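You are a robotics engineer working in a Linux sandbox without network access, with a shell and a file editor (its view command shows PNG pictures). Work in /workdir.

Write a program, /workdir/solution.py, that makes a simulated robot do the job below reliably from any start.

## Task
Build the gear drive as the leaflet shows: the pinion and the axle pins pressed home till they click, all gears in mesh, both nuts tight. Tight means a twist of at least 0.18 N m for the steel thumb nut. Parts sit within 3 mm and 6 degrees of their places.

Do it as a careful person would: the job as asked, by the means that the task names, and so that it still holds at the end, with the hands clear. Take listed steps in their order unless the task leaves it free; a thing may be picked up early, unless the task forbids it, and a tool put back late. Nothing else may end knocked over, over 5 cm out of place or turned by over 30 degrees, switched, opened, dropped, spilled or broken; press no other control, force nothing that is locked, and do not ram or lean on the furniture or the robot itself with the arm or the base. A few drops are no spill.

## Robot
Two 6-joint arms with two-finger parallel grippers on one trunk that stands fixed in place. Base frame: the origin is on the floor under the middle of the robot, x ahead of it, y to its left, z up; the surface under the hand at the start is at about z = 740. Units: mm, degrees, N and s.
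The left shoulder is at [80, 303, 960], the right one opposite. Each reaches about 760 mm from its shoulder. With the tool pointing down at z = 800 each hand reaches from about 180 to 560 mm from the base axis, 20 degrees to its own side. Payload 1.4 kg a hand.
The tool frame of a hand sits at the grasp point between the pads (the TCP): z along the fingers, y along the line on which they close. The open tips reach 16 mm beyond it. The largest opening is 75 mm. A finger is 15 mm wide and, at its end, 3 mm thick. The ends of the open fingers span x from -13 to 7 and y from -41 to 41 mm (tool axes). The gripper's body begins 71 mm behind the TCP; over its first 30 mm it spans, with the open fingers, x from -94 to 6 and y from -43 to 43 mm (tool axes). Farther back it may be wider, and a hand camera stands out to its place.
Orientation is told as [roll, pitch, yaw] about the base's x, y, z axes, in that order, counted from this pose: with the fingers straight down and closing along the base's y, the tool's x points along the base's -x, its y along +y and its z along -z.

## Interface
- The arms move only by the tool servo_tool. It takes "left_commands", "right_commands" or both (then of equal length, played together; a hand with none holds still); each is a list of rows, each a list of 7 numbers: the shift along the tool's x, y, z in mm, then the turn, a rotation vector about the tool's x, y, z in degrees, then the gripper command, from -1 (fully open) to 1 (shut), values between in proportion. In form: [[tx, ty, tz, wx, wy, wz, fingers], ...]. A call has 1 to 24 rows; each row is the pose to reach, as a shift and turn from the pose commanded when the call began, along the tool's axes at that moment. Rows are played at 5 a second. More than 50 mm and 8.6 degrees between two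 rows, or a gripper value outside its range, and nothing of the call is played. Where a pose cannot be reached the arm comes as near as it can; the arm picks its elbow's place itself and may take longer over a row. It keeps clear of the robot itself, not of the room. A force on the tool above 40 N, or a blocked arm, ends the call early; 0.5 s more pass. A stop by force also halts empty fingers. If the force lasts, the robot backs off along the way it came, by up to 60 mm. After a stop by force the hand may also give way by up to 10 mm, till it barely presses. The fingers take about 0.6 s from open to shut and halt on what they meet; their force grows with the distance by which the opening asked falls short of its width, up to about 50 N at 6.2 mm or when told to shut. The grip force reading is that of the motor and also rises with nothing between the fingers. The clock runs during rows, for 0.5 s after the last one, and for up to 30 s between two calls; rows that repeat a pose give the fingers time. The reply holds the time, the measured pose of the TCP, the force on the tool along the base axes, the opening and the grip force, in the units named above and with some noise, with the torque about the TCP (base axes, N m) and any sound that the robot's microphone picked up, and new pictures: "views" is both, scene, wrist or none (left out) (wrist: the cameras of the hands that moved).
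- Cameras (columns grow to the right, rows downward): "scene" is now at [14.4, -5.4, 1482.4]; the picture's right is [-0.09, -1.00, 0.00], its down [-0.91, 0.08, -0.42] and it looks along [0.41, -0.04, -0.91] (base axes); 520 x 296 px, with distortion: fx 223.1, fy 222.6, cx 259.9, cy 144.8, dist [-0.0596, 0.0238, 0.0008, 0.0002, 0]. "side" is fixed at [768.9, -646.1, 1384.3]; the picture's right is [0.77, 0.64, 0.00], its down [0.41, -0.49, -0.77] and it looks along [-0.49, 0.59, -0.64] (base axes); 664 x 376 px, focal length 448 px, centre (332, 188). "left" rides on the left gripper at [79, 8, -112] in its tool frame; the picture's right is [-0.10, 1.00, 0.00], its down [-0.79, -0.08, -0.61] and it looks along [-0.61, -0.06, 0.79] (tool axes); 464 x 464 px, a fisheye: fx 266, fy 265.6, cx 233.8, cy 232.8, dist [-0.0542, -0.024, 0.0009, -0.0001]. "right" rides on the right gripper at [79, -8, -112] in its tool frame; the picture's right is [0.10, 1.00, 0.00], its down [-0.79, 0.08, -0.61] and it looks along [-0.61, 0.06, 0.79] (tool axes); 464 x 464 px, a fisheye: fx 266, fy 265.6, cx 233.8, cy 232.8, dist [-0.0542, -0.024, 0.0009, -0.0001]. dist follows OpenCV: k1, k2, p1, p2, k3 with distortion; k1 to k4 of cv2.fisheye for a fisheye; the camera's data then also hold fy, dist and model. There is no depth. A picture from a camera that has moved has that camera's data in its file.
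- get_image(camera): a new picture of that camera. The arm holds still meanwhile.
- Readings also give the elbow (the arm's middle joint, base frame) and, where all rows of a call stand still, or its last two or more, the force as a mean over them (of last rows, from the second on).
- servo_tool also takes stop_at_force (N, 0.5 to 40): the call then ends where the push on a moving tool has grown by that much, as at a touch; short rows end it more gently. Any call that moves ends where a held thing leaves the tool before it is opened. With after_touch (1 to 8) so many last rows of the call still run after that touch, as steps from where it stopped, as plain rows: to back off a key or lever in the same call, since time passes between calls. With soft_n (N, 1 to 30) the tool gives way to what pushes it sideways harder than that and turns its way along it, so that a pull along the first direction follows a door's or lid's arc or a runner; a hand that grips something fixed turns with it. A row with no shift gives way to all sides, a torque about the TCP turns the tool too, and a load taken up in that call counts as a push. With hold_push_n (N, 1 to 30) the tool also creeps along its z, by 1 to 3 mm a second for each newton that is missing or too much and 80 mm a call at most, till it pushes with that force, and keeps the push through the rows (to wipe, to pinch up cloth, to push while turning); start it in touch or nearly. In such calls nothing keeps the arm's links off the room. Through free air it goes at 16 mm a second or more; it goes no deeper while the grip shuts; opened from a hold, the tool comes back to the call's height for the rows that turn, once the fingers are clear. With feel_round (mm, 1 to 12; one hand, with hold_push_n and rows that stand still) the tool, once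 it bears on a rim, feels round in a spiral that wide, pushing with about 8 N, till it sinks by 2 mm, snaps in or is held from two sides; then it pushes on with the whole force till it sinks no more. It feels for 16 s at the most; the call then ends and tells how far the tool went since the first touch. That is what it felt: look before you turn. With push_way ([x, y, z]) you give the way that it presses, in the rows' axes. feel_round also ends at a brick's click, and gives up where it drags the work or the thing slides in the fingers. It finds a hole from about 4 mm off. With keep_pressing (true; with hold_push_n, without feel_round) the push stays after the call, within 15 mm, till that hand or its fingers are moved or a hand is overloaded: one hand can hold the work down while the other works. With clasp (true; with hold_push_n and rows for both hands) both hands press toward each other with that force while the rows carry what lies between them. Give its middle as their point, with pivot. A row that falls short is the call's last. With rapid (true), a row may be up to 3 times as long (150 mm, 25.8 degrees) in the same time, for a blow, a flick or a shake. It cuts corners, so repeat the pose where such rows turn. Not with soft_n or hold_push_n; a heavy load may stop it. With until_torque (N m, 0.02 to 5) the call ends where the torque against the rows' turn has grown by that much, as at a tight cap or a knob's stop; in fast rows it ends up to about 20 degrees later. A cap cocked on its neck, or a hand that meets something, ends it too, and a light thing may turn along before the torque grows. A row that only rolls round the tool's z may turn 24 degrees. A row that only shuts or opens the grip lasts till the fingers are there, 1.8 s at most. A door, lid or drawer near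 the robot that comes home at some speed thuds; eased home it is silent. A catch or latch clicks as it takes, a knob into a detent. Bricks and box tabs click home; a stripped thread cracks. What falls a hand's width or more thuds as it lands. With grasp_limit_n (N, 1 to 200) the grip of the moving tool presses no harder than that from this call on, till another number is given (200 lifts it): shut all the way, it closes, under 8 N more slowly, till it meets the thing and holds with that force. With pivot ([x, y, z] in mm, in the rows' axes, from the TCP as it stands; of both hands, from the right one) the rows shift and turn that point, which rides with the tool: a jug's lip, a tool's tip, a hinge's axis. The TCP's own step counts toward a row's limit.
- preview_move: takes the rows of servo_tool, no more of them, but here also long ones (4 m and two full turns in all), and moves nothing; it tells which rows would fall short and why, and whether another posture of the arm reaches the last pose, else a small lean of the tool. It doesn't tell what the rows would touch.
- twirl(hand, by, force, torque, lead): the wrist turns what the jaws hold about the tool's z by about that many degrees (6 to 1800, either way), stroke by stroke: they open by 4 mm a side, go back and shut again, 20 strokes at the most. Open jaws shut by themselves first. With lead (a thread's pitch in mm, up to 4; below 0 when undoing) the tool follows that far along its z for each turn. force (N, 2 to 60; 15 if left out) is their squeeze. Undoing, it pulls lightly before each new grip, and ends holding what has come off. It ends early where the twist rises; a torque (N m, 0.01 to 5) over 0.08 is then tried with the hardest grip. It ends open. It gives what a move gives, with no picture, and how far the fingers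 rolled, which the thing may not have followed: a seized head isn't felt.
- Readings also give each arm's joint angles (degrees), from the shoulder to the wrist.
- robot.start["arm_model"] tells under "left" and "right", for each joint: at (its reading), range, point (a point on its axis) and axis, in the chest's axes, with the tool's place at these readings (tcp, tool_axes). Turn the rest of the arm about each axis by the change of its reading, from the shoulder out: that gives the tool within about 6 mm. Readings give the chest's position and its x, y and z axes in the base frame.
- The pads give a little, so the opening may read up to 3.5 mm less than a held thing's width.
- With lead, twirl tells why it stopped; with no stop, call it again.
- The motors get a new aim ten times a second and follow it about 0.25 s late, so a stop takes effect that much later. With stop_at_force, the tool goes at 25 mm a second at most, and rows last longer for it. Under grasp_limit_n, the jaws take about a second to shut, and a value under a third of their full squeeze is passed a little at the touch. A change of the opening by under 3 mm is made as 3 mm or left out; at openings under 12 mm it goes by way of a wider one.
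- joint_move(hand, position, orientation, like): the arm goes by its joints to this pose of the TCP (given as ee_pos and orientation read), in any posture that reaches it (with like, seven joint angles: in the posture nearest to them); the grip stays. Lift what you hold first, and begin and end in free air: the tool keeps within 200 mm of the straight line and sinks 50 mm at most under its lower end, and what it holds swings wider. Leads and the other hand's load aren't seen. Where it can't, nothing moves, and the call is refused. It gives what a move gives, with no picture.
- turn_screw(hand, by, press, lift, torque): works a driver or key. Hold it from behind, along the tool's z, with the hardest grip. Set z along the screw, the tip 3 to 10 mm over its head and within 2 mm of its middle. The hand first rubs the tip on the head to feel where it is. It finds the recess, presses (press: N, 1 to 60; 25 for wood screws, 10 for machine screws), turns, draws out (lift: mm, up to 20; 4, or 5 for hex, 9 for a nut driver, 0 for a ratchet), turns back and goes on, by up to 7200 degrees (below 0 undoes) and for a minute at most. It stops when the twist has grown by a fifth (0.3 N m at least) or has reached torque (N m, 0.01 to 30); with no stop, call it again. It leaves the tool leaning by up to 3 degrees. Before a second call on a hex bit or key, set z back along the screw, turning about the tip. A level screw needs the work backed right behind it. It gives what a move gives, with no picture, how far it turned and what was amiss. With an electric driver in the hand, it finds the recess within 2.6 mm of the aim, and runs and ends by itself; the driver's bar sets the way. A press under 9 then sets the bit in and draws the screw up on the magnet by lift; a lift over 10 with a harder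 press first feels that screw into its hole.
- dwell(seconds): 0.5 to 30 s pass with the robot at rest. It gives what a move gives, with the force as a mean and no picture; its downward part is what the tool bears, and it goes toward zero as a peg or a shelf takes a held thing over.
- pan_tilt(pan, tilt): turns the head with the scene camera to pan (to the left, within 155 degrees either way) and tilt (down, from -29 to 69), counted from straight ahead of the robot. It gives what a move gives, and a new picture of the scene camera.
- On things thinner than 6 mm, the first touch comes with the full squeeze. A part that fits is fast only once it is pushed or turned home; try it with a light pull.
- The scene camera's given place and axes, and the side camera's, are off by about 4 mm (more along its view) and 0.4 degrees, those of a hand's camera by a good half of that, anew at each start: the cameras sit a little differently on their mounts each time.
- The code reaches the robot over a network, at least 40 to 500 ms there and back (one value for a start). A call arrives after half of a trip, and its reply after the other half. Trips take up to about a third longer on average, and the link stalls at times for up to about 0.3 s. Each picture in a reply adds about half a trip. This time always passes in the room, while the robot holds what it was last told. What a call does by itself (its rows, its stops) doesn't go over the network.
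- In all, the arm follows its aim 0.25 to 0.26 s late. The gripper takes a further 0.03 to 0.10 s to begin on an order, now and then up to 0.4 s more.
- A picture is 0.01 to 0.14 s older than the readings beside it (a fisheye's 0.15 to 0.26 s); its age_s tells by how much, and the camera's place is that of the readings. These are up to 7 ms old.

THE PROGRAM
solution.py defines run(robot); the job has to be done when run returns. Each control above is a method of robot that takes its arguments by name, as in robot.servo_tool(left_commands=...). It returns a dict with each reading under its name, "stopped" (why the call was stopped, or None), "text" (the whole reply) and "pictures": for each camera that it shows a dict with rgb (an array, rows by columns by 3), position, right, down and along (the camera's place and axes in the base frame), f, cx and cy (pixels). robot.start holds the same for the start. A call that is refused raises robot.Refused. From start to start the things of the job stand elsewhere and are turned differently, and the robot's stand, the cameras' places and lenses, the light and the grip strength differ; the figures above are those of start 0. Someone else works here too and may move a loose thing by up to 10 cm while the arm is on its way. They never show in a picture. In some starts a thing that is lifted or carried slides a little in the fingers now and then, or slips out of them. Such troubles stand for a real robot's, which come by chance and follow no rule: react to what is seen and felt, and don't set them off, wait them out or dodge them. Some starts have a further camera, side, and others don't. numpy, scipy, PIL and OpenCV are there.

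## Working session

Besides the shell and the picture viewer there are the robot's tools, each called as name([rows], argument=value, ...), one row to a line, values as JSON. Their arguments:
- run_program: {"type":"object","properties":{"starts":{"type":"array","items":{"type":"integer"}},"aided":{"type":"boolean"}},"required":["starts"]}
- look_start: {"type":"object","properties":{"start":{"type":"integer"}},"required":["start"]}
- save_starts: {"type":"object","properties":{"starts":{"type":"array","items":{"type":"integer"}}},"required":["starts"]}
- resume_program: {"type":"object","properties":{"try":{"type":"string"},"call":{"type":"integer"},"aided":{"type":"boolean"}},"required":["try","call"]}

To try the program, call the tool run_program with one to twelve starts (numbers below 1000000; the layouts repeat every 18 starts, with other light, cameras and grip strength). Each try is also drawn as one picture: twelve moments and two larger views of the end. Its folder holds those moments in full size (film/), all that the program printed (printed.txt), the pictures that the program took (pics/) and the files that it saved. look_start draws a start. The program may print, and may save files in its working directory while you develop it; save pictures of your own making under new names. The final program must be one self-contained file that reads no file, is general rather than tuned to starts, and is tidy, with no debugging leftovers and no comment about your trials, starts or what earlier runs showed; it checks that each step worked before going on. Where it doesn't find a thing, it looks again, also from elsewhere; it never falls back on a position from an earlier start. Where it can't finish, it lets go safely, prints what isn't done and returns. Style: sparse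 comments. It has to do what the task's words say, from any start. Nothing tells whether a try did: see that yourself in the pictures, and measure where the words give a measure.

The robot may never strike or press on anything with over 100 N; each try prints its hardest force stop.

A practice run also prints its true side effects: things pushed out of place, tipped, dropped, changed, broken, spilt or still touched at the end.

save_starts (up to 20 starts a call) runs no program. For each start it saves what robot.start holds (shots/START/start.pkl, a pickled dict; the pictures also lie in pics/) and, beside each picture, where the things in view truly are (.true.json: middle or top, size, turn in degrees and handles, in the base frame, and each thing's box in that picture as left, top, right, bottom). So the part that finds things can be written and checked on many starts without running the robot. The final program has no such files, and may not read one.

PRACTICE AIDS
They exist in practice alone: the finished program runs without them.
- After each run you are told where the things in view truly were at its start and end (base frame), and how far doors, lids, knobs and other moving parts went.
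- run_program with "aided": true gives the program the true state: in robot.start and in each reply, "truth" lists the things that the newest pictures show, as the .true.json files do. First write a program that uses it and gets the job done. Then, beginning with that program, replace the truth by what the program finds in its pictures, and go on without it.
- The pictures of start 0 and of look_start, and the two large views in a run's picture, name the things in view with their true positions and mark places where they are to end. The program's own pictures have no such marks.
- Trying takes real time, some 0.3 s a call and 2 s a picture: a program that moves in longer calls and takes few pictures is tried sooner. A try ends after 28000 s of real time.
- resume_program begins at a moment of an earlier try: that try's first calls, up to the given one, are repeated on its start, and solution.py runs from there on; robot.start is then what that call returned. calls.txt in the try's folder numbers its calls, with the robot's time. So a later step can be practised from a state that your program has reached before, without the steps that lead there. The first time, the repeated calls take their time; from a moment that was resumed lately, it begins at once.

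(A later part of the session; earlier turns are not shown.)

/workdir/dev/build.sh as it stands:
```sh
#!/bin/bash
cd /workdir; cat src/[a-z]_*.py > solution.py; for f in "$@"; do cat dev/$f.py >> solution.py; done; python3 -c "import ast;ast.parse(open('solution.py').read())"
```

```bash
cd /workdir && cat src/j_work.py
```

```text
# ---------------------------------------------------------------- handling parts

TILTS = np.array([-35, -25, -16, -8, 0, 8, 16, 25, 33, 40, 47, 54])
SLIDES = np.outer(np.arange(-10.5, 5, 1.5), UP)
SPOTS = [(90, -110), (300, -100), (300, 110), (90, 130)]


@dataclass
class Seat:
    """Where a part belongs. Its foot meets its mate at the height mouth, and is in once it is depth below it.

    pitch is the turn after which the part fits again, 0 for any turn.
    """
    pose: np.ndarray
    mouth: float
    pitch: float = 0
    depth: float = 4
    clicks: bool = False

    @property
    def lift(self):
        return self.mouth - self.pose[2, 3]


@dataclass
class Grasp:
    cost: float
    arm: Arm = None
    thing: Thing = None
    grip: Grip = None
    yaw: float = 0
    tilt: float = 0

    @property
    def pose(self):
        turn = heading(self.thing.pose) if self.thing.shape.keyed else 0
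        return frame(self.thing.pose[:3, 3], turn * UP) @ self.grip.hand(self.yaw, self.tilt)


@dataclass(eq=False)
class Held:
    """A part in the fingers, with its pose in the hand's frame now and as it was taken, or as it was last felt."""
    shape: Shape
    grip: Grip
    pose: np.ndarray
    taken: np.ndarray
    felt: bool = False


class Worker(Bench):
    """Finds, takes and sets parts."""

    def look(self, arm):
        view = arm.view()
        self.sight_plate(arm, view)
        return view

    def look_at(self, spot, arm=None, height=200, scatter=0):
        """A picture of this spot from above, or None where the arm cannot take one."""
        arm = arm or self.arms[int(moved(inverse(self.arms[0].chain.stand), (*spot[:2], 0))[1] < 0)]
        for _ in range(3):
            joints, options = self.viewpoints(arm, [spot], (-30, -20, -10, 0, 10, 20, 30, 40), height)
            if not len(joints):
                break
            costs = abs(joints[:, 5]) / 3 + abs(options[:, 2]) + self.random.uniform(0, scatter, len(joints))
            with suppress(Trouble):
                self.use(arm)
                self.travel(arm, joints[costs.argmin()], hold=4, look=True, opening=75)
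                return self.look(arm)
        return None

    def survey(self, arm, scatter=0):
        """Pictures of this arm's half of the mat."""
        spots = np.array(SPOTS) * (-1 if arm.side == 'left' else 1, 1) + self.random.uniform(-scatter, scatter, (4, 2))
        return [view for spot in spots if (view := self.look_at(spot, arm, 200 - scatter, scatter))]

    def prepare(self):
        self.find_stand()
        views = []
        for arm in self.arms:
            self.calibrate(arm)
            views += self.survey(arm)
        for arm in self.arms:
            arm.chain.base = twist(sum(other.chain.errors[:6] for other in self.arms) / 3) @ arm.chain.stand
        self.update(views)
        for score, pose in candidates(STAND, views):
            if score > 0.4 and self.vacant(pose[:3, 3]):
                self.things.append(Thing(STAND, pose, True))

    def seek(self, shape):
        """The loose things of a kind. Looks for those that are gone, first where they were."""
        def found():
            return len(self.loose(shape)) >= self.wanted[shape.name]

        for thing in [thing for thing in self.things if thing.shape.name == shape.name and thing.lost]:
            views = []
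            for scatter in (0, 50, 50):
                spot = thing.pose[:2, 3] + self.random.uniform(-scatter, scatter, 2)
                if not found() and (view := self.look_at(spot, None, 180, scatter)):
                    views.append(view)
                    self.update(views, 400)
        for scatter in (0, 40, 60):
            for arm in self.arms:
                if not found() and (scatter == 0 or not self.loose(shape)):
                    self.update(self.survey(arm, scatter))
        if not self.loose(shape):
            raise Trouble(f'no {shape.name} is to be seen')
        return self.loose(shape)

    def sight_held(self, arm, view, start, spread, scan=()):
        """Where the picture shows the part to be in the hand, in whose shade a pale part may look dark."""
        def model(eye, coarse):
            edges = shape.edges(eye, coarse)
            edges[:, 9:] *= coarse or shape.step != LIGHT
            return edges

        shape, hand, view = arm.held.shape, inverse(start), copy(view)
        pivot = frame(moved(hand, PAD)[2] * UP, hand_yaw(hand) * UP)
        view.held, view.opening = [], view.opening + 1.4
        pose, found = measure(view, shape, model, inverse(arm.mount) @ start, spread, pivot, scan=scan)
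        return arm.mount @ pose, found

    def holds(self, arm):
        return arm.opening > 0.7 * arm.held.grip.width - 1

    def check_hold(self, arm):
        """Looks at the plate and at the part in the fingers, which may have slid."""
        held = arm.held
        if not self.holds(arm):
            raise Trouble(f'the {held.shape.name} has slipped out of the fingers')
        view = self.look(arm)
        pose, found = self.sight_held(arm, view, held.taken, (0.5, 0.4, 1.2, 0.3, 0.6, 1.5))
        slid, other = self.sight_held(arm, view, held.taken, (1.2, 0.5, 5, 0.4, 3, 2), SLIDES)
        far = norm(other.values[:3]) > 2 or abs(other.values[4]) > 2
        if far and other.score > 1.3 * found.score + 2 and other.share > SURE and not held.felt:
            trace('slid', untwist(inverse(held.taken) @ slid), found.score, other.score, other.share)
            held.pose = held.taken = slid
        elif found.share > 0.35:
            held.pose = pose
        else:
            trace('hold unseen', found.share, other.share)
        return view

    def effort(self, arm, poses, lift, opening, without=()):
        """How awkward it is to work in each pose and to rise from it; infinite where it cannot be done."""
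        joints, good = arm.chain.reach(poses)
        costs = np.full(len(poses), np.inf)
        if good.any():
            poses, joints, points = poses[good], joints[good], hand_points(round(opening))
            higher, solved = arm.chain.solve(raised(poses, lift), joints)
            gaps = self.gap(arm, poses, opening, without)
            possible = solved & arm.chain.roomy(higher) & (gaps > 1.8) & (moved(poses, points)[..., 2].min(1) > 2)
            strain = np.maximum(0, 65 - higher[:, 2]) / 2 + np.maximum(0, abs(higher[:, 5]) - 60) / 5
            to_plinth = box_gap(moved(arm.chain.read(joints), points), *PLINTH).min(1)
            sight = moved(inverse(arm.chain.base) @ poses, [PAD, arm.mount[:3, 3]]).swapaxes(0, 1)
            risk = (np.interp(to_plinth, (-20, 0, 7, 16), (400, 150, 30, 0)) + 30 * behind_plinth(*sight)
                    + 25 * arm.misgiving(poses))
            costs[good] = np.where(possible, strain + risk + 60 / np.maximum(gaps, 1), np.inf)
        return costs

    def plan(self, thing, seat=None):
        """The best grasp of a thing with which it also goes to its seat, if one is given."""
        best = Grasp(np.inf)
        for arm in self.arms:
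            for grip in thing.shape.grips:
                if grip.cost >= best.cost or grip.ahead and seat is not None:
                    continue
                hands = grip.hand(*grid(grip.yaws, TILTS).T)
                opening = grip.width + grip.spare
                start = thing.pose if thing.shape.keyed else frame(thing.pose[:3, 3])
                costs = self.effort(arm, start @ hands, max(25, thing.shape.height - grip.floor + 12), opening, [thing])
                costs = costs.reshape(-1, len(TILTS)) + np.maximum(TILTS, -TILTS / 2) + grip.cost
                if seat is not None and costs.min() < np.inf:
                    put = self.effort(arm, seat.pose @ hands, seat.lift + 16, opening, [thing])
                    put = put.reshape(-1, len(TILTS)) + 2 * np.maximum(TILTS - 25, 0)
                    costs += put if thing.shape.keyed else put.min(0)
                i, j = np.unravel_index(costs.argmin(), costs.shape)
                if costs[i, j] < best.cost:
                    best = Grasp(costs[i, j], arm, thing, grip, grip.yaws[i], TILTS[j])
        return best

    def pick(self, grasp):
        """Closes the fingers on a thing, after a look from high above it and one from close by."""
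        def hover():
            return self.above(arm, grasp.pose, over)

        arm, thing, grip = grasp.arm, grasp.thing, grasp.grip
        shape, opening = thing.shape, grip.width + grip.spare
        over = shape.height - grip.floor + 6
        self.use(arm)
        way_down = self.way_up(arm, arm.chain.reach(hover())[0], 80)[::-1]
        self.travel(arm, way_down[0], hold=5, look=True, opening=opening, grasp_limit_n=200)
        for near in (False, True):
            before = grasp.pose
            if near:
                arm.follow(way_down[1:] or way_down, hold=0)
                arm.settle(hover(), 1.5)
            self.update([self.look(arm)], 200 if near else 280)
            if thing.lost or thing not in self.things or norm(untwist(inverse(before) @ grasp.pose)) > 15:
                raise Trouble(f'the {shape.name} is not where it was')
            if self.gap(arm, grasp.pose, opening, [thing])[0] < 0.5:
                raise Trouble(f'something is in the way of the {shape.name}')
        if norm(arm.miss(hover())[:2]) > 1.5:
            arm.settle(hover(), 1.2)
        sag = 0
        for attempt in range(3):
            arm.glide(raised(grasp.pose, sag), 3)
            below = arm.miss(grasp.pose)[2]
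            if below > 1.5 and grip.floor > 5 and attempt < 2:
                sag += below
                arm.glide(raised(grasp.pose, 8), 3, hold=0)
            elif below > -1.2:
                break
        trace('grip', arm.miss(grasp.pose), arm.force)
        thing.lost = not thing.fixed
        if arm.miss(grasp.pose)[2] < -3:
            raise Trouble(f'the fingers do not get down round the {shape.name}')
        arm.rest(opening=0, hold=3, look=True)
        if not -4.5 < arm.opening - grip.width < 1.5:
            self.let_go(arm, opening, over + 10)
            raise Trouble(f'the fingers did not close on the {shape.name}')
        view = self.look(arm)
        pose = inverse(arm.pose) @ thing.pose
        pose[1, 3] -= moved(pose, moved(inverse(pose), PAD)[2] * UP + (grip.ahead, 0, 0))[1]
        arm.held = Held(shape, grip, pose, pose)
        pose, found = self.sight_held(arm, view, pose, (1.5, 0.5, 0.5, 0.4, 0.3, 3))
        if found.share > 0.35:
            arm.held.pose = arm.held.taken = pose
        self.things.remove(thing)
        self.wanted[shape.name] -= not thing.fixed
        if shape is STOOD_PIN:
            arm.held.shape = PIN
            self.things.append(Thing(HOLDER, thing.pose, True))

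    def let_go(self, arm, opening, rise):
        arm.rest(hold=1)
        arm.rest(opening=opening, hold=3)
        arm.held = None
        arm.glide(self.above(arm, arm.pose, rise), 6, look=True)

    def release(self, arm):
        grip = arm.held.grip
        self.let_go(arm, grip.width + grip.spare, arm.held.shape.height - grip.floor + 14)

    def foot(self, arm):
        return arm.pose @ arm.held.pose

    def height(self, arm):
        return moved(self.foot(arm), arm.held.shape.feet)[:, 2].max()

    def hand_at(self, arm, seat, yaw):
        """The hand's pose that has the held part on its seat, looking as near toward yaw as that allows."""
        turn = wrapped(yaw - hand_yaw(seat.pose @ inverse(arm.held.pose)))
        if seat.pitch:
            turn = np.round(turn / seat.pitch) * seat.pitch
        return seat.pose @ spin(turn) @ inverse(arm.held.pose)

    def bring(self, arm, seat):
        """Carries the held part to over its seat; gives the hand's yaw there."""
        grip = arm.held.grip
        hands = self.hand_at(arm, seat, np.arange(0, 360, 5))
        costs = self.effort(arm, raised(hands, 2.5), seat.lift + 12, grip.width + grip.spare)
        if costs.min() == np.inf:
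            raise Trouble(f'the {arm.held.shape.name} cannot be brought to its place as it is held')
        hand = hands[np.argmin(costs + abs(wrapped(hand_yaw(hands) - 90)) / 30)]
        self.travel(arm, arm.chain.reach(raised(hand, seat.lift + 15))[0], settle=True, look=True)
        return hand_yaw(hand)

    def set_down(self, arm, seat=None):
        """Stands the held part on a free spot of the mat, if possible one from which it gets to its seat."""
        held = arm.held
        shape = PARTS[-1] if held.shape is BAR else held.shape
        radius = max(np.hypot(x, y) + r for x, y, r, _, _ in shape.cylinders)
        spots = grid(np.arange(-350, 351, 35), np.arange(-165, 166, 33), [4])
        room = np.minimum.reduce([room_gap(spots + height * UP, arm.chain.base) for height in (0, 45)]
                                 + [thing.gap(spots) for thing in self.things])
        spots = spots[room > min(radius, 45) + 18] * (1, 1, 0)
        centre = np.r_[(self.foot(arm) if seat is None else seat.pose)[0, 3], -60, 0]
        spots = spots[np.argsort(norm(spots - centre))[:40]]
        poses = frame(spots[:, None], np.outer(np.arange(0, 360, 30), UP)).reshape(-1, 4, 4)
        hands = poses @ inverse(held.pose)
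        costs = self.effort(arm, raised(hands, 4), 16, held.grip.width + 16) + norm(poses[:, :3, 3] - centre) / 12
        order = [i for i in np.argsort(costs) if costs[i] < np.inf and self.gap(arm, hands[i], 0, load=held)[0] > 8]
        if not order:
            raise Trouble(f'there is no room to put the {shape.name} down')
        if not shape.keyed:
            order = [i for k, i in enumerate(order) if i // 12 not in np.array(order[:k]) // 12]
        if seat is not None:
            order = sorted(order[:14], key=lambda i: costs[i] + min(self.plan(Thing(shape, poses[i]), seat).cost, 500))
        self.travel(arm, arm.chain.reach(raised(hands[order[0]], 16))[0], settle=True, look=True)
        self.check_hold(arm)
        goal = self.hand_at(arm, Seat(poses[order[0]], 0), hand_yaw(arm.pose))
        arm.settle(raised(goal, 6), 2)
        arm.glide(raised(goal, -3), 1.5)
        thing = Thing(shape, frame((*self.foot(arm)[:2, 3], 0), heading(self.foot(arm)) * UP))
        held.grip = replace(held.grip, spare=16)
        self.release(arm)
        self.things.append(thing)
        self.wanted[shape.name] += 1
        self.update([self.look(arm)], 200)

    def fetch(self, shape, seat):
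        """Takes a part so that it can go to its seat, by way of a nearer spot if need be; gives the arm."""
        for moves in range(4):
            things = self.seek(shape)
            grasp = min((self.plan(thing, seat) for thing in things), key=lambda grasp: grasp.cost)
            direct = grasp.cost < (np.inf if moves or shape is PIN else 110)
            if not direct:
                grasp = min((self.plan(thing) for thing in things), key=lambda grasp: grasp.cost)
            trace('plan', direct, grasp.cost, grasp.arm and grasp.arm.side, grasp.yaw, grasp.tilt)
            if grasp.cost == np.inf:
                for thing in things:
                    thing.lost = True
                break
            self.pick(grasp)
            grasp.arm.glide(self.above(grasp.arm, grasp.arm.pose, 22), 4)
            if direct:
                return grasp.arm
            self.set_down(grasp.arm, seat)
        raise Trouble(f'there is no way to take the {shape.name} to its place')

    def recover(self):
        """Gets the hands empty and clear. A part that has slipped out is to be looked for again."""
        for arm in self.arms:
            for _ in range(4):
                with suppress(Trouble):
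                    if arm.held and self.holds(arm):
                        self.set_down(arm)
                    elif arm.held:
                        self.things.append(Thing(arm.held.shape, frame((*self.foot(arm)[:2, 3], 0)), lost=True))
                        self.wanted[arm.held.shape.name] += 1
                        arm.held = None
                    if arm.grip == 1:
                        arm.rest(opening=arm.opening + 10, hold=3)
                    self.park(arm)
                    break
            if arm.held:
                raise Trouble(f'the {arm.held.shape.name} cannot be put down')
```

```bash
cd /workdir && cat src/k_job.py src/l_run.py; cat dev/wrap.py dev/x6.py dev/x9.py dev/res.sh
```

```text
# ---------------------------------------------------------------- the job

BAR_TOP = DECK + SLEEVE.height + BAR.height
PRESSES = (10, 15, 20, 25, 30)
SEARCH = [(0, 0), (0, 0), (1.2, 0), (-1.2, 0), (0, 0), (2.4, 0), (-2.4, 0), (0, 1), (0, -1), (3.6, 0), (-3.6, 0),
          (1.4, 1), (-1.4, -1), (1.4, -1), (-1.4, 1), (4.8, 0), (-4.8, 0)]
SNUG, TIGHT = 0.1, 0.31
STRIDE = 360 / 52


class Builder(Worker):
    """The steps of the leaflet."""

    def push_home(self, arm, seat):
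        """Lowers the held part and presses it till it clicks or is down; tells whether it is safe to let go."""
        def over():
            trace('home', self.foot(arm)[:3, 3] - seat.pose[:3, 3], lean(self.foot(arm)), arm.force, arm.heard)
            return self.height(arm) - seat.pose[2, 3]

        shape, goal = arm.held.shape, self.hand_at(arm, seat, hand_yaw(arm.pose))
        with suppress(Trouble):
            arm.glide(goal, 4)
            if seat.clicks:
                for force in PRESSES:
                    if 'snap' not in arm.heard:
                        arm.press(goal, force)
            elif over() > 1.2:
                for turn in (0, 4, -4, 8, -8, 0) if shape.teeth else (0, 1.5, -1.5, 0):
                    arm.press(seat.pose @ spin(turn / len(shape.feet)) @ inverse(seat.pose) @ goal, 4)
                    if over() < 3:
                        break
        return over() < max(2.5, seat.lift - 11) or 'snap' in arm.heard

    def feel_height(self, arm, seat):
        """Corrects the part's pose in the hand while it stands on the mouth.

        The more aslant it is seen, the more a wrong height has also put it off sideways.
        """
        held, above = arm.held, self.height(arm) - seat.mouth
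        if abs(above) > 1.8 and len(held.shape.feet) == 1:
            reach = 1 + lean(FINGERS_DOWN @ held.pose) / 5
            scan = np.outer(np.linspace(-reach, reach, 2 * int(reach) + 1), (1, 0, 0))
            lower = held.pose @ frame(-above * UP)
            held.pose = held.taken = self.sight_held(arm, arm.view(), lower, (reach, 0.4, 0.4, 0.3, 0.6, 1.5), scan)[0]
            held.felt = True
            trace('felt', above, untwist(inverse(lower) @ held.pose))

    def insert(self, arm, seat):
        """Brings the held part past the mouth, trying spots round the likeliest one, and pushes it down."""
        yaw = self.bring(arm, seat)
        self.check_hold(arm)
        arm.settle(raised(self.hand_at(arm, seat, yaw), seat.lift + 6), 1.2)
        self.check_hold(arm)
        for attempt, aside in enumerate(SEARCH):
            goal = frame(moved(spin(yaw), (*aside, 0))) @ self.hand_at(arm, seat, yaw)
            if attempt or norm(arm.miss(goal)[:2]) > 0.6:
                arm.settle(raised(goal, seat.lift + 6), 0.65)
            for depth in (10, 14):
                arm.glide(raised(goal, seat.lift - depth), 1.4, look=True)
                if not 1 < seat.mouth - self.height(arm) < seat.depth:
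                    break
            self.check_hold(arm)
            trace('insert', attempt, self.foot(arm)[:2, 3] - seat.pose[:2, 3], self.height(arm) - seat.mouth, lean(self.foot(arm)), arm.force)
            if self.height(arm) < seat.mouth - seat.depth:
                if self.push_home(arm, seat):
                    return
                arm.rest(look=True)
            self.feel_height(arm, seat)
            arm.glide(raised(arm.pose, max(9, seat.mouth + 7 - self.height(arm))), 3, hold=0)
        raise Trouble(f'the {arm.held.shape.name} does not go in')

    def inspect(self, shape, seat, view=None, heights=(0,)):
        """The part as pictures show it on its mate, or None. The first picture is searched at these heights."""
        for scatter in (None, 0, 60):
            if scatter is not None:
                view, heights = self.look_at(seat.pose[:2, 3], None, 150, scatter), np.arange(0, seat.lift + 1, 5)
            if view:
                guesses = [Thing(shape, raised(seat.pose, height), True) for height in heights]
                pose, found = max((self.sight(view, guess, (0.8, 0.8, 2.5, 0.3, 0.3, 3)) for guess in guesses),
                                  key=lambda pair: pair[1].share)
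                trace('inspect', pose[:3, 3] - seat.pose[:3, 3], heading(pose), found.share)
                if found.share > SURE:
                    return Thing(shape, frame(pose[:3, 3], heading(pose) * UP), True)
        return None

    def thread(self, shape, seat, thing):
        """Gets the part down on its mate, taking hold of it again if it is there as thing; gives the arm."""
        if thing is None:
            arm = self.fetch(shape, seat)
            arm.heard = ''
            self.insert(arm, seat)
            return arm
        grasp = self.plan(thing, seat)
        if grasp.arm is None:
            raise Trouble(f'the {shape.name} cannot be gripped where it is')
        self.pick(grasp)
        grasp.arm.heard = ''
        self.push_home(grasp.arm, seat)
        return grasp.arm

    def fallen_on(self, shape, seat):
        """The part, if it has slipped out of the fingers onto its mate."""
        for lost in self.things:
            if lost.lost and norm(lost.pose[:2, 3] - seat.pose[:2, 3]) < 12 and (thing := self.inspect(shape, seat)):
                self.things[self.things.index(lost)] = thing
                self.wanted[shape.name] -= 1
                return thing
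        return None

    def leave(self, arm, seat):
        """Lets go of the part on its mate; gives it as a thing, as it is seen or else as it was felt."""
        shape, height = arm.held.shape, max(0, self.height(arm) - seat.pose[2, 3])
        felt = Thing(shape, frame(seat.pose[:3, 3] + height * UP, heading(self.foot(arm)) * UP), True)
        self.release(arm)
        thing = self.inspect(shape, seat, self.look(arm), {0, height} if height > 3 else (0,)) or felt
        if height < 1.5 and thing.pose[2, 3] < seat.pose[2, 3] + 4:
            thing.pose[2, 3] = seat.pose[2, 3]
        self.things.append(thing)
        return thing

    def place(self, shape, seat):
        """Puts a part on its seat and makes sure that it is home; gives it as a thing."""
        thing, clicked, presses = None, not seat.clicks, 0
        for _ in range(9):
            try:
                arm = self.thread(shape, seat, thing)
            except Trouble as trouble:
                trace('TROUBLE', trouble)
                why = trouble
                for arm in self.arms:
                    arm.mishaps.append(arm.pose)
                self.recover()
                thing = thing or self.fallen_on(shape, seat)
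            else:
                clicked, presses = clicked or 'snap' in arm.heard, presses + 1
                thing, why = self.leave(arm, seat), Trouble(f'the {shape.name} does not go home')
            if thing and thing.pose[2, 3] < seat.pose[2, 3] + 2.2 and (clicked or presses > 2):
                thing.pose[2, 3] = seat.pose[2, 3]
                return thing
        raise why

    def sweep(self, nut):
        """The arm, tilt and yaws of the widest easy stroke round a nut."""
        grip, yaws = NUT.grips[0], np.arange(0, 360, STRIDE)
        best = (-np.inf, None, 0, None)
        for arm in self.arms:
            for tilt in TILTS[1:9]:
                hands = frame(nut.pose[:3, 3]) @ grip.hand(yaws, np.full(len(yaws), tilt))
                costs = self.effort(arm, hands, 16, grip.width + 12, [nut])
                for count in range(5, 24, 3):
                    means = np.mean([np.roll(costs, k) for k in range(count)], 0)
                    score = 30 * np.log(count) - means.min() - abs(tilt)
                    if score > best[0]:
                        best = (score, arm, tilt, yaws[means.argmin()] - STRIDE * np.arange(count))
        if best[1] is None:
            raise Trouble('no hand can turn the nut')
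        return best[1:]

    def wind(self, arm, nut, idle):
        """Turns the gripped nut on by small steps while it resists; gives the most twist that the arm felt."""
        centre, start, most = frame(nut.pose[:3, 3]), arm.pose, -np.inf
        for step in range(1, 13):
            arm.follow([arm.joints_for(centre @ spin(-3.5 * step) @ inverse(centre) @ start)], hold=3)
            torque = arm.torque[2] + np.cross(arm.pose[:3, 3] - nut.pose[:3, 3], arm.force)[2] / 1000
            trace('wind', step, torque, idle, (arm.aim - arm.motors)[5], arm.force, arm.opening)
            most = max(most, torque)
            if not SNUG < most - idle < TIGHT:
                break
        return most

    def run_down(self, nut):
        """Turns a nut stroke by stroke with a light grip till it resists, then tightens it with the full grip."""
        def check_grip():
            if abs(arm.opening - grip.width + 1) > 3:
                raise Trouble('the fingers are not round the nut')

        arm, tilt, yaws = self.sweep(nut)
        grip, idle, resisted = NUT.grips[0], [0.05], False
        trace('sweep', arm.side, tilt, yaws[0], yaws[-1])
        hands, opening = grip.hand(yaws, np.full(len(yaws), tilt)), grip.width + 12
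        drops = (yaws[0] - yaws) / 360 * THREAD_PITCH
        self.use(arm)
        start = frame(nut.pose[:3, 3]) @ hands[0]
        self.travel(arm, arm.chain.reach(raised(start, 16))[0], settle=True, look=True, opening=opening)
        for stroke in range(int(11 * THREAD_PITCH / drops[-1])):
            seen, found = self.sight(self.look(arm), nut, (0.5, 0.5, 2, 0.2, 0.2, 1))
            if found.share > SURE:
                nut.pose[2, 3] = np.clip(0.6 * nut.pose[2, 3] + 0.4 * (seen[2, 3] - 0.8), BAR_TOP, THREAD_TOP)
            poses = frame(nut.pose[:3, 3]) @ hands
            if stroke == 0:
                arm.glide(poses[0], 2)
            if norm(arm.miss(poses[0])) > 2.5:
                arm.settle(poses[0], 1.5)
            trace('stroke', stroke, nut.pose[2, 3], seen[2, 3], found.share, arm.miss(poses[0]))
            testing = stroke < 3 or resisted or nut.pose[2, 3] < BAR_TOP + 1.5
            arm.rest(opening=0, hold=3, grasp_limit_n=200 if testing else 20)
            check_grip()
            load = self.wind(arm, nut, np.median(idle)) - np.median(idle) if testing else 0
            if load >= TIGHT:
                self.let_go(arm, opening, 25)
                return
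            resisted = True
            if load <= SNUG:
                idle += [np.median(idle) + load] if testing else []
                ahead = wrapped(yaws - hand_yaw(arm.pose)) < -2
                with suppress(Trouble):
                    arm.follow(arm.chain.reach(raised(poses, -1.5 - drops))[0][ahead], hold=1,
                               grasp_limit_n=20, until_torque=0.15)
                    resisted = False
                check_grip()
            done = np.argmin(abs(wrapped(yaws - hand_yaw(arm.pose))))
            trace('turned', yaws[0] - yaws[done], resisted, arm.torque[2], arm.reply['stopped'])
            nut.pose[2, 3] = max(BAR_TOP, nut.pose[2, 3] - drops[done])
            arm.rest(opening=opening, hold=3)
            arm.follow(arm.chain.reach(frame(nut.pose[:3, 3]) @ hands)[0][max(done - 1, 0)::-1], look=True)
        raise Trouble('the nut does not get tight')

    def fit_motor(self):
        self.driver = self.place(MOTOR, Seat(frame((RING, 0, DECK)), RING_TOP, 360))

    def fit_pinion(self):
        shaft = moved(self.driver.pose, (SHAFT, 0, 0))[:2]
        self.driver = self.place(PINION, Seat(frame((*shaft, DECK + 26)), DECK + 35.5, depth=3.5, clicks=True))

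    def fit_pin(self, k):
        self.place(PIN, Seat(frame((SOCKETS[k], 0, DECK)), SOCKET_TOP, depth=1.8, clicks=True))

    def fit_spacer(self, k):
        self.place(SPACERS[k], Seat(frame((SOCKETS[k], 0, SOCKET_TOP)), DECK + PIN.height))

    def fit_gear(self, k):
        turn = -wrapped(heading(self.driver.pose) - 180, 36) * 10 / 26
        pose = frame((SOCKETS[k], 0, SOCKET_TOP + SPACERS[k].height), turn * UP)
        self.driver = self.place(GEARS[k], Seat(pose, DECK + PIN.height, 360 / 26))

    def fit_sleeve(self, k):
        self.place(SLEEVE, Seat(frame((STUDS[k], 0, DECK)), STUD_TOP))

    def fit_bar(self):
        self.place(BAR, Seat(frame((0, 0, BAR_TOP - BAR.height)), STUD_TOP, 360))

    def fit_nut(self, k):
        nut = self.place(NUT, Seat(frame((STUDS[k], 0, THREAD_TOP)), STUD_TOP))
        nut.pose[:2, 3] = STUDS[k], 0
        for attempt in range(5):
            try:
                self.run_down(nut)
                break
            except Trouble as trouble:
                trace('TROUBLE', trouble)
                if attempt == 4:
                    raise
                self.recover()
        if nut.pose[2, 3] > BAR_TOP + 3:
            raise Trouble('the nut has jammed above the bar')

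    def steps(self):
        return ([('the motor', self.fit_motor), ('the pinion', self.fit_pinion)]
                + [(f'axle pin {k + 1}', partial(self.fit_pin, k)) for k in range(3)]
                + [(f'the {SPACERS[k].name}', partial(self.fit_spacer, k)) for k in range(3)]
                + [(f'the {GEARS[k].name}', partial(self.fit_gear, k)) for k in range(3)]
                + [(f'sleeve {k + 1}', partial(self.fit_sleeve, k)) for k in range(2)]
                + [('the bridge bar', self.fit_bar)]
                + [(f'thumb nut {k + 1}', partial(self.fit_nut, k)) for k in range(2)])


def run(robot):
    builder = Builder(robot)
    steps = builder.steps()
    try:
        builder.prepare()
        while steps:
            _, step = steps[0]
            step()
            del steps[0]
    except Trouble as trouble:
        print(f'Stopped: {trouble}. Not fitted:', ', '.join(name for name, _ in steps))
    try:
        builder.recover()
    except Trouble as trouble:
        print(f'The hands are not empty: {trouble}.')


# ---- dev wrapper
import pickle, time, traceback
np.set_printoptions(suppress=True, precision=2, linewidth=190)
CALLS, VIEWS, FITS, DROP, DROP_W = [], [], [], [], [0]
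import builtins
_log = open('log.txt', 'w')
def note(*a): builtins.print(*a, file=_log, flush=True)
def print(*a): note(*a); builtins.print(*a)
class Spy:
    def __init__(s, robot): s.robot = robot; s.start = robot.start; s.Refused = robot.Refused; s.n = 0; s.t = 0
    def __getattr__(s, name):
        if name.startswith('__') or name == 'robot': raise AttributeError(name)
        def f(**kw):
            key = [k for k in kw if k.endswith('_commands')]
            if DROP and name == 'servo_tool' and len(kw[key[0]]) > 8 and kw[key[0]][0][6] == 1:
                rows = np.array(kw[key[0]]); k = int(DROP.pop() * len(rows)); rows = rows[:k + 2]; rows[k:, 6] = 0 if DROP_W[0] < 30 else -1
                s.robot.servo_tool(**{key[0]: rows.tolist()}); s.n += 1; CALLS.append(CALLS[-1])
                r = dict(s.robot.servo_tool(**{key[0]: [[0] * 6 + [1]] * 4}), stopped='practice drop')
            else: r = getattr(s.robot, name)(**kw)
            s.n += 1; s.t = r.get('time_s', s.t)
            CALLS.append((s.n, name, kw, {k: v for k, v in r.items() if k not in ('pictures', 'text')}))
            for k, v in r.items():
                if k not in s.start and 'mean force' not in k and 'joints allow' not in k and k != 'truth' and 'stops so far' not in k: note(f'   [{s.n}] {k}: {v}')
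            return r
        return f
    def __getstate__(s): return {'n': s.n, 't': s.t}
    def __setstate__(s, d): s.__dict__.update(d)
_view = Arm.view
def view_(arm):
    v = _view(arm); v.n = len(VIEWS)
    VIEWS.append(dict(side=arm.side, joints=arm.joints.copy(), aim=arm.aim.copy(), opening=arm.opening, pic=arm.reply['pictures'][arm.side], prior=v.pose.copy(), view=v, call=arm.robot.n, cov=arm.chain.doubt(arm.joints, arm.mount)[1], truth=arm.reply.get('truth')))
    if len(VIEWS) > 3: shrink(VIEWS[-4])
    return v
def shrink(d):
    v = d.pop('view', None)
    if v is not None: d.update(pose=v.pose, mount=v.mount, held=v.held, gain=v.rgb.mean((0, 1)) / d['pic']['rgb'].mean((0, 1)))
Arm.view = view_
_fit = fit
def fit(view, model, place, cov, *a, **kw):
    import sys
    f = _fit(view, model, place, cov, *a, **kw); M = place(f.values); who = sys._getframe(1)
    name = getattr(getattr(who.f_locals.get('thing'), 'shape', None), 'name', '')
    FITS.append(dict(n=getattr(view, 'n', -1), who=who.f_code.co_name, name=name, px=view.pixels(moved(M, f.edges[:, :3])), hits=f.hits, M=M, values=f.values, cov=f.cov, prior=cov))
    note(f'     fit v{FITS[-1]["n"]} {who.f_code.co_name} {name} {f.hits.sum()}/{len(f.hits)} {f.values} sd {np.sqrt(np.diag(f.cov))}')
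    return f
def dump(bench=None):
    for d in VIEWS: shrink(d)
    arms = {a.side: dict(a.chain.__dict__, mount=a.mount, lags=a.lags) for a in bench.arms} if bench else None
    pickle.dump(dict(calls=CALLS, views=VIEWS, fits=FITS, arms=arms), open('log.pkl', 'wb'))
def trace(*a): note('  ', f"[{len(CALLS)}]", *[np.round(x, 2) if isinstance(x, (float, np.floating)) else x for x in a])
def save(b, name='state'):
    pickle.dump(dict(n=b.robot.n, things=[((PARTS + [HOLDER, STAND]).index(t.shape), t.pose, t.fixed, t.lost) for t in b.things], wanted=b.wanted, driver=getattr(b, 'driver', b.plate).pose,
        arms=[dict(chain=a.chain.__dict__, **{k: getattr(a, k) for k in ('mount', 'mount_cov', 'lags', 'aim', 'grip')}) for a in b.arms]), open(name + '.pkl', 'wb'))
def restore(robot, D):
    S = PARTS + [HOLDER, STAND]
    robot.start = dict(robot.start, pictures={s: dict(rgb=np.zeros((4, 4, 3)), f=1, cx=0, cy=0, right=(1, 0, 0), down=(0, 1, 0), along=(0, 0, 1), position=(0, 0, 0)) for s in ('left', 'right')})
    b = Builder(robot)
    b.things = [Thing(S[n], *r) for n, *r in D['things']]; b.wanted = D['wanted']; b.driver = Thing(None, D['driver'])
    for a, d in zip(b.arms, D['arms']):
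        a.chain.__dict__.update(d.pop('chain')); a.__dict__.update(d); a.take(robot.start, a.aim)
    return b
def run(robot):
    robot = Spy(robot); b = Builder(robot); name = 'prepare'
    try:
        b.prepare(); note([(t.shape.name, t.pose[:2, 3].round().tolist()) for t in b.things])
        for k, (name, step) in enumerate(b.steps()):
            note('STEP', name, robot.t, robot.n); save(b, f'state{k}'); step()
        b.recover()
    except Trouble as e: print(name, e); note(traceback.format_exc())
    finally:
        import resource; note('rss', resource.getrusage(resource.RUSAGE_SELF).ru_maxrss // 1024); dump(b)


def run(robot):
    robot = Spy(robot); b = Builder(robot); rng = np.random.default_rng(int(abs(robot.start['left_ee_pos'][0]) * 10))
    try:
        b.prepare()
        jobs = [(PIN, SOCKETS[0]), (SLEEVE, STUDS[0]), (SPACERS[2], SOCKETS[2]), (PINION, 36), (PIN, SOCKETS[1]), (SPACERS[1], SOCKETS[1]), (NUT, STUDS[1]), (SPACERS[0], SOCKETS[0]), (GEARS[0], SOCKETS[0]), (SLEEVE, STUDS[1])]
        for shape, x in jobs:
            try:
                seat = Seat(frame((x, 0, 30)), 85 if shape is not PIN else 32)
                grasp = min((b.plan(t, seat) for t in b.loose(shape)), key=lambda g: g.cost)
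                if grasp.arm is None: continue
                b.pick(grasp); arm = grasp.arm; arm.glide(b.above(arm, arm.pose, 22), 4)
                DROP.append(rng.uniform(0.25, 0.7)); b.bring(arm, seat)
            except (Trouble, ValueError) as e:
                DROP.clear()
                for arm in b.arms:
                    if arm.held and not b.holds(arm):
                        spot = b.foot(arm)[:3, 3]; note('DROPPED', shape.name, spot, robot.n); arm.held = None; arm.rest(opening=40)
                        for sc in (0, 50): b.look_at(spot[:2] + rng.uniform(-sc, sc, 2), None, 170, sc)
                b.recover()
        note('SURVEY', robot.n)
        for arm in b.arms: b.survey(arm)
        b.recover()
    finally: dump(b)
#!/bin/bash
# res.sh statefile experiment : builds a solution that starts from a saved state
cd /workdir; dev/build.sh wrap; python3 -c "
import base64,zlib;print('import base64,zlib\nSTATE=pickle.loads(zlib.decompress(base64.b64decode(%r)))'%base64.b64encode(zlib.compress(open('$1','rb').read())))" >> solution.py; cat dev/$2.py >> solution.py
```

```bash
cd /workdir && dev/build.sh wrap x6 && tail -16 solution.py | head -5; cat dev/lg.sh; cat dev/t14.py; cat dev/lib.py; df -h /workdir | tail -1
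```

```text
    robot.start = dict(robot.start, pictures={s: dict(rgb=np.zeros((4, 4, 3)), f=1, cx=0, cy=0, right=(1, 0, 0), down=(0, 1, 0), along=(0, 0, 1), position=(0, 0, 0)) for s in ('left', 'right')})
    b = Builder(robot)
    b.things = [Thing(S[n], *r) for n, *r in D['things']]; b.wanted = D['wanted']; b.driver = Thing(None, D['driver'])
    for a, d in zip(b.arms, D['arms']):
        a.chain.__dict__.update(d.pop('chain')); a.__dict__.update(d); a.take(robot.start, a.aim)
#!/bin/bash
# log without the fit lines
grep -v '^     fit' /workdir/runs/$1*/log.txt | grep -v '^\[(' | grep -v 'stops so far' | cut -c1-${2:-150}
exec(open('/workdir/dev/lib.py').read())
# true end places of the dropped parts (robot frame): run start, name, middle, turn
END=[(10,'sleeve',(592,54,757),-112),(10,'pin',(461,-287,760),-42),(10,'pin',(518,-314,753),-153),(10,'yellow spacer',(450,-32,767),-20),(10,'pinion',(492,-128,771),-53),
(11,'blue spacer',(522,431,755),123),(11,'pin',(533,-113,753),-91),(11,'pin',(496,-127,757),-144),(11,'yellow spacer',(401,42,755),75),
(13,'sleeve',(562,147,757),-63),(13,'sleeve',(427,91,791),-37),(13,'pin',(474,-247,760),-66),(13,'yellow gear',(464,-2,786),44),(13,'nut',(423,-122,767),-159),
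(14,'sleeve',(503,63,757),-150),(14,'sleeve',(364,39,757),-70),(14,'pin',(421,-296,760),-36),(14,'pin',(383,-334,753),-111),(14,'nut',(430,-136,774),9),(15,'pin',(399,-169,783),-89)]
def late(s,k=8):
    L=load(f'029_start{s}/'); V=[mkview(d) for d in L['views'][-k:]]
    for v in V: v.on_robot=plate_of(s)@v.pose
    return V
if __name__=='__main__':
    ims=[]; Vs={}
    for s,name,p,yaw in END:
        V=Vs.get(s) or late(s); Vs[s]=V; q=moved(inverse(plate_of(s)),p)
        v=min(V,key=lambda v:norm(v.pose[:3,3]-q)+1000*(not v.shows(moved(inverse(v.pose),q+grid([-25,25],[-25,25],[0]))).all()))
        ims.append(overlay(v.rgb,[],size=248,box=(*v.pixels(moved(inverse(v.pose),q)),60),text=f'{s} {name}',flip=False))
    tile(ims,5)
import glob,pickle,time,json,sys
for f in sorted(glob.glob('/workdir/src/[a-z]_*.py')): exec(compile(open(f).read(),f,'exec'))
np.set_printoptions(suppress=True,precision=2,linewidth=170)
def tile(ims,cols,out='/workdir/v/a.png'):
    h=max(i.shape[0] for i in ims); w=max(i.shape[1] for i in ims)
    ims=[np.pad(i,((0,h-i.shape[0]),(0,w-i.shape[1]),(0,0))) for i in ims]
    while len(ims)%cols: ims.append(np.zeros_like(ims[0]))
    cv2.imwrite(out,np.vstack([np.hstack(ims[i:i+cols]) for i in range(0,len(ims),cols)]))
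def overlay(rgb,sets,size=310,text='',box=None,flip=True,gamma=.8):
    """sets: list of (pixels, bgr)"""
    if box is None:
        P=np.vstack([p for p,c in sets]); lo,hi=P.min(0),P.max(0); c=(lo+hi)/2; h=max((hi-lo).max()/2+10,22)
    else: c,h=np.array(box[:2],float),box[2]
    k=size/(2*h)*(-1 if flip else 1); A=np.array([[k,0,size/2-k*c[0]],[0,k,size/2-k*c[1]]])
    im=cv2.warpAffine((255*(np.clip(rgb,0,255)/255.)**gamma).astype(np.uint8)[:,:,::-1].copy(),A,(size,size),flags=cv2.INTER_CUBIC)
    for p,col in sets:
        for u,v in p*k+A[:,2]:
            if abs(u)<3000 and abs(v)<3000: cv2.circle(im,(int(round(u*8)),int(round(v*8))),6,col,-1,cv2.LINE_AA,3)
    cv2.putText(im,text,(3,14),0,.45,(255,255,0),1,cv2.LINE_AA); return im
def truth(s):
    T={}
    for f in glob.glob(f'/workdir/shots/{s%18}/pics/*.true.json'):
        for t in json.load(open(f))['things']: T[(t['name'],tuple(t['centre']))]=t
    return list(T.values())
def plate_of(s):
    b=[t for t in truth(s) if 'bar' in t['name']][0]['centre']; return frame((b[0]+120,b[1],749),(0,0,-90))
def load(run):
    L=pickle.load(open(glob.glob(f"/workdir/runs/{run.rstrip(chr(47))}{(chr(42),str())[run[-1]==chr(47)]}/log.pkl")[0],'rb')); return L
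def mkview(d):
    v=View(d['pic']); v.rgb=v.rgb*d['gain'].astype(np.float32); v.pose=d['pose']; v.mount=d['mount']; v.opening=d['opening']; v.held=d['held']; return v
def chain_of(L,side):
    c=Chain.__new__(Chain); c.__dict__.update(L['arms'][side]); return c
RUNS=[('011',15),('009_start1',1),('010_start0',0),('010_start8',8),('010_start13',13),('010_start16',16)]
def plot(sets,title='',size=(260,260),line=False):
    """sets: (x,y,bgr)"""
    im=np.full((size[1],size[0],3),255,np.uint8); X=np.concatenate([s[0] for s in sets]); Y=np.concatenate([s[1] for s in sets]); lo=np.array([X.min(),Y.min()]); hi=np.array([X.max(),Y.max()])+1e-6
    for x,y,c in sets:
        P=((np.c_[x,y]-lo)/(hi-lo)*(size[0]-50,40-size[1])+(42,size[1]-20)).astype(np.int32)
        for p in P: cv2.circle(im,tuple(p.tolist()),2,c,-1,cv2.LINE_AA)
        if line: cv2.polylines(im,[P],False,c,1,cv2.LINE_AA)
    for t,p in((title,(60,12)),(f'{hi[1]:.2f}',(0,22)),(f'{(hi[1]+lo[1])/2:.2f}',(0,size[1]//2)),(f'{lo[1]:.2f}',(0,size[1]-20)),(f'{lo[0]:.2f}',(35,size[1]-4)),(f'{hi[0]:.2f}',(size[0]-42,size[1]-4))): cv2.putText(im,t,p,0,.4,(0,0,0),1,cv2.LINE_AA)
    return cv2.rectangle(im,(0,0),(size[0]-1,size[1]-1),(150,150,150))
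COL=[(0,0,220),(0,150,0),(220,0,0),(0,160,220),(160,0,160),(160,160,0),(0,0,0),(120,120,120)]
NAMES={'motor':'red gear motor','pinion':'white pinion','sleeve':'black sleeve','thumb nut':'steel thumb nut'}
def true_poses(s,shape):
    P=inverse(plate_of(s)); out=[]
    for t in truth(s):
        if t['name']==NAMES.get(shape.name,shape.name):
            c=moved(P,t['centre']); p=frame((c[0],c[1],BAR.rest*(shape is BAR)),(0,0,t['yaw']+90)); out.append(p@frame((-11.5,0,0)) if shape is MOTOR else p)
    return out
def old(d): v=mkview(d); v.pose=frame((0,0,1.6))@v.pose; return v
def bench():
    b=Bench.__new__(Bench); b.plate=Thing(Plate(),np.eye(4),True); b.things=[]; b.wanted=dict(KIT); b.random=np.random.default_rng(0); return b
/dev/vda        252G  4.7G   77G   6% /
```

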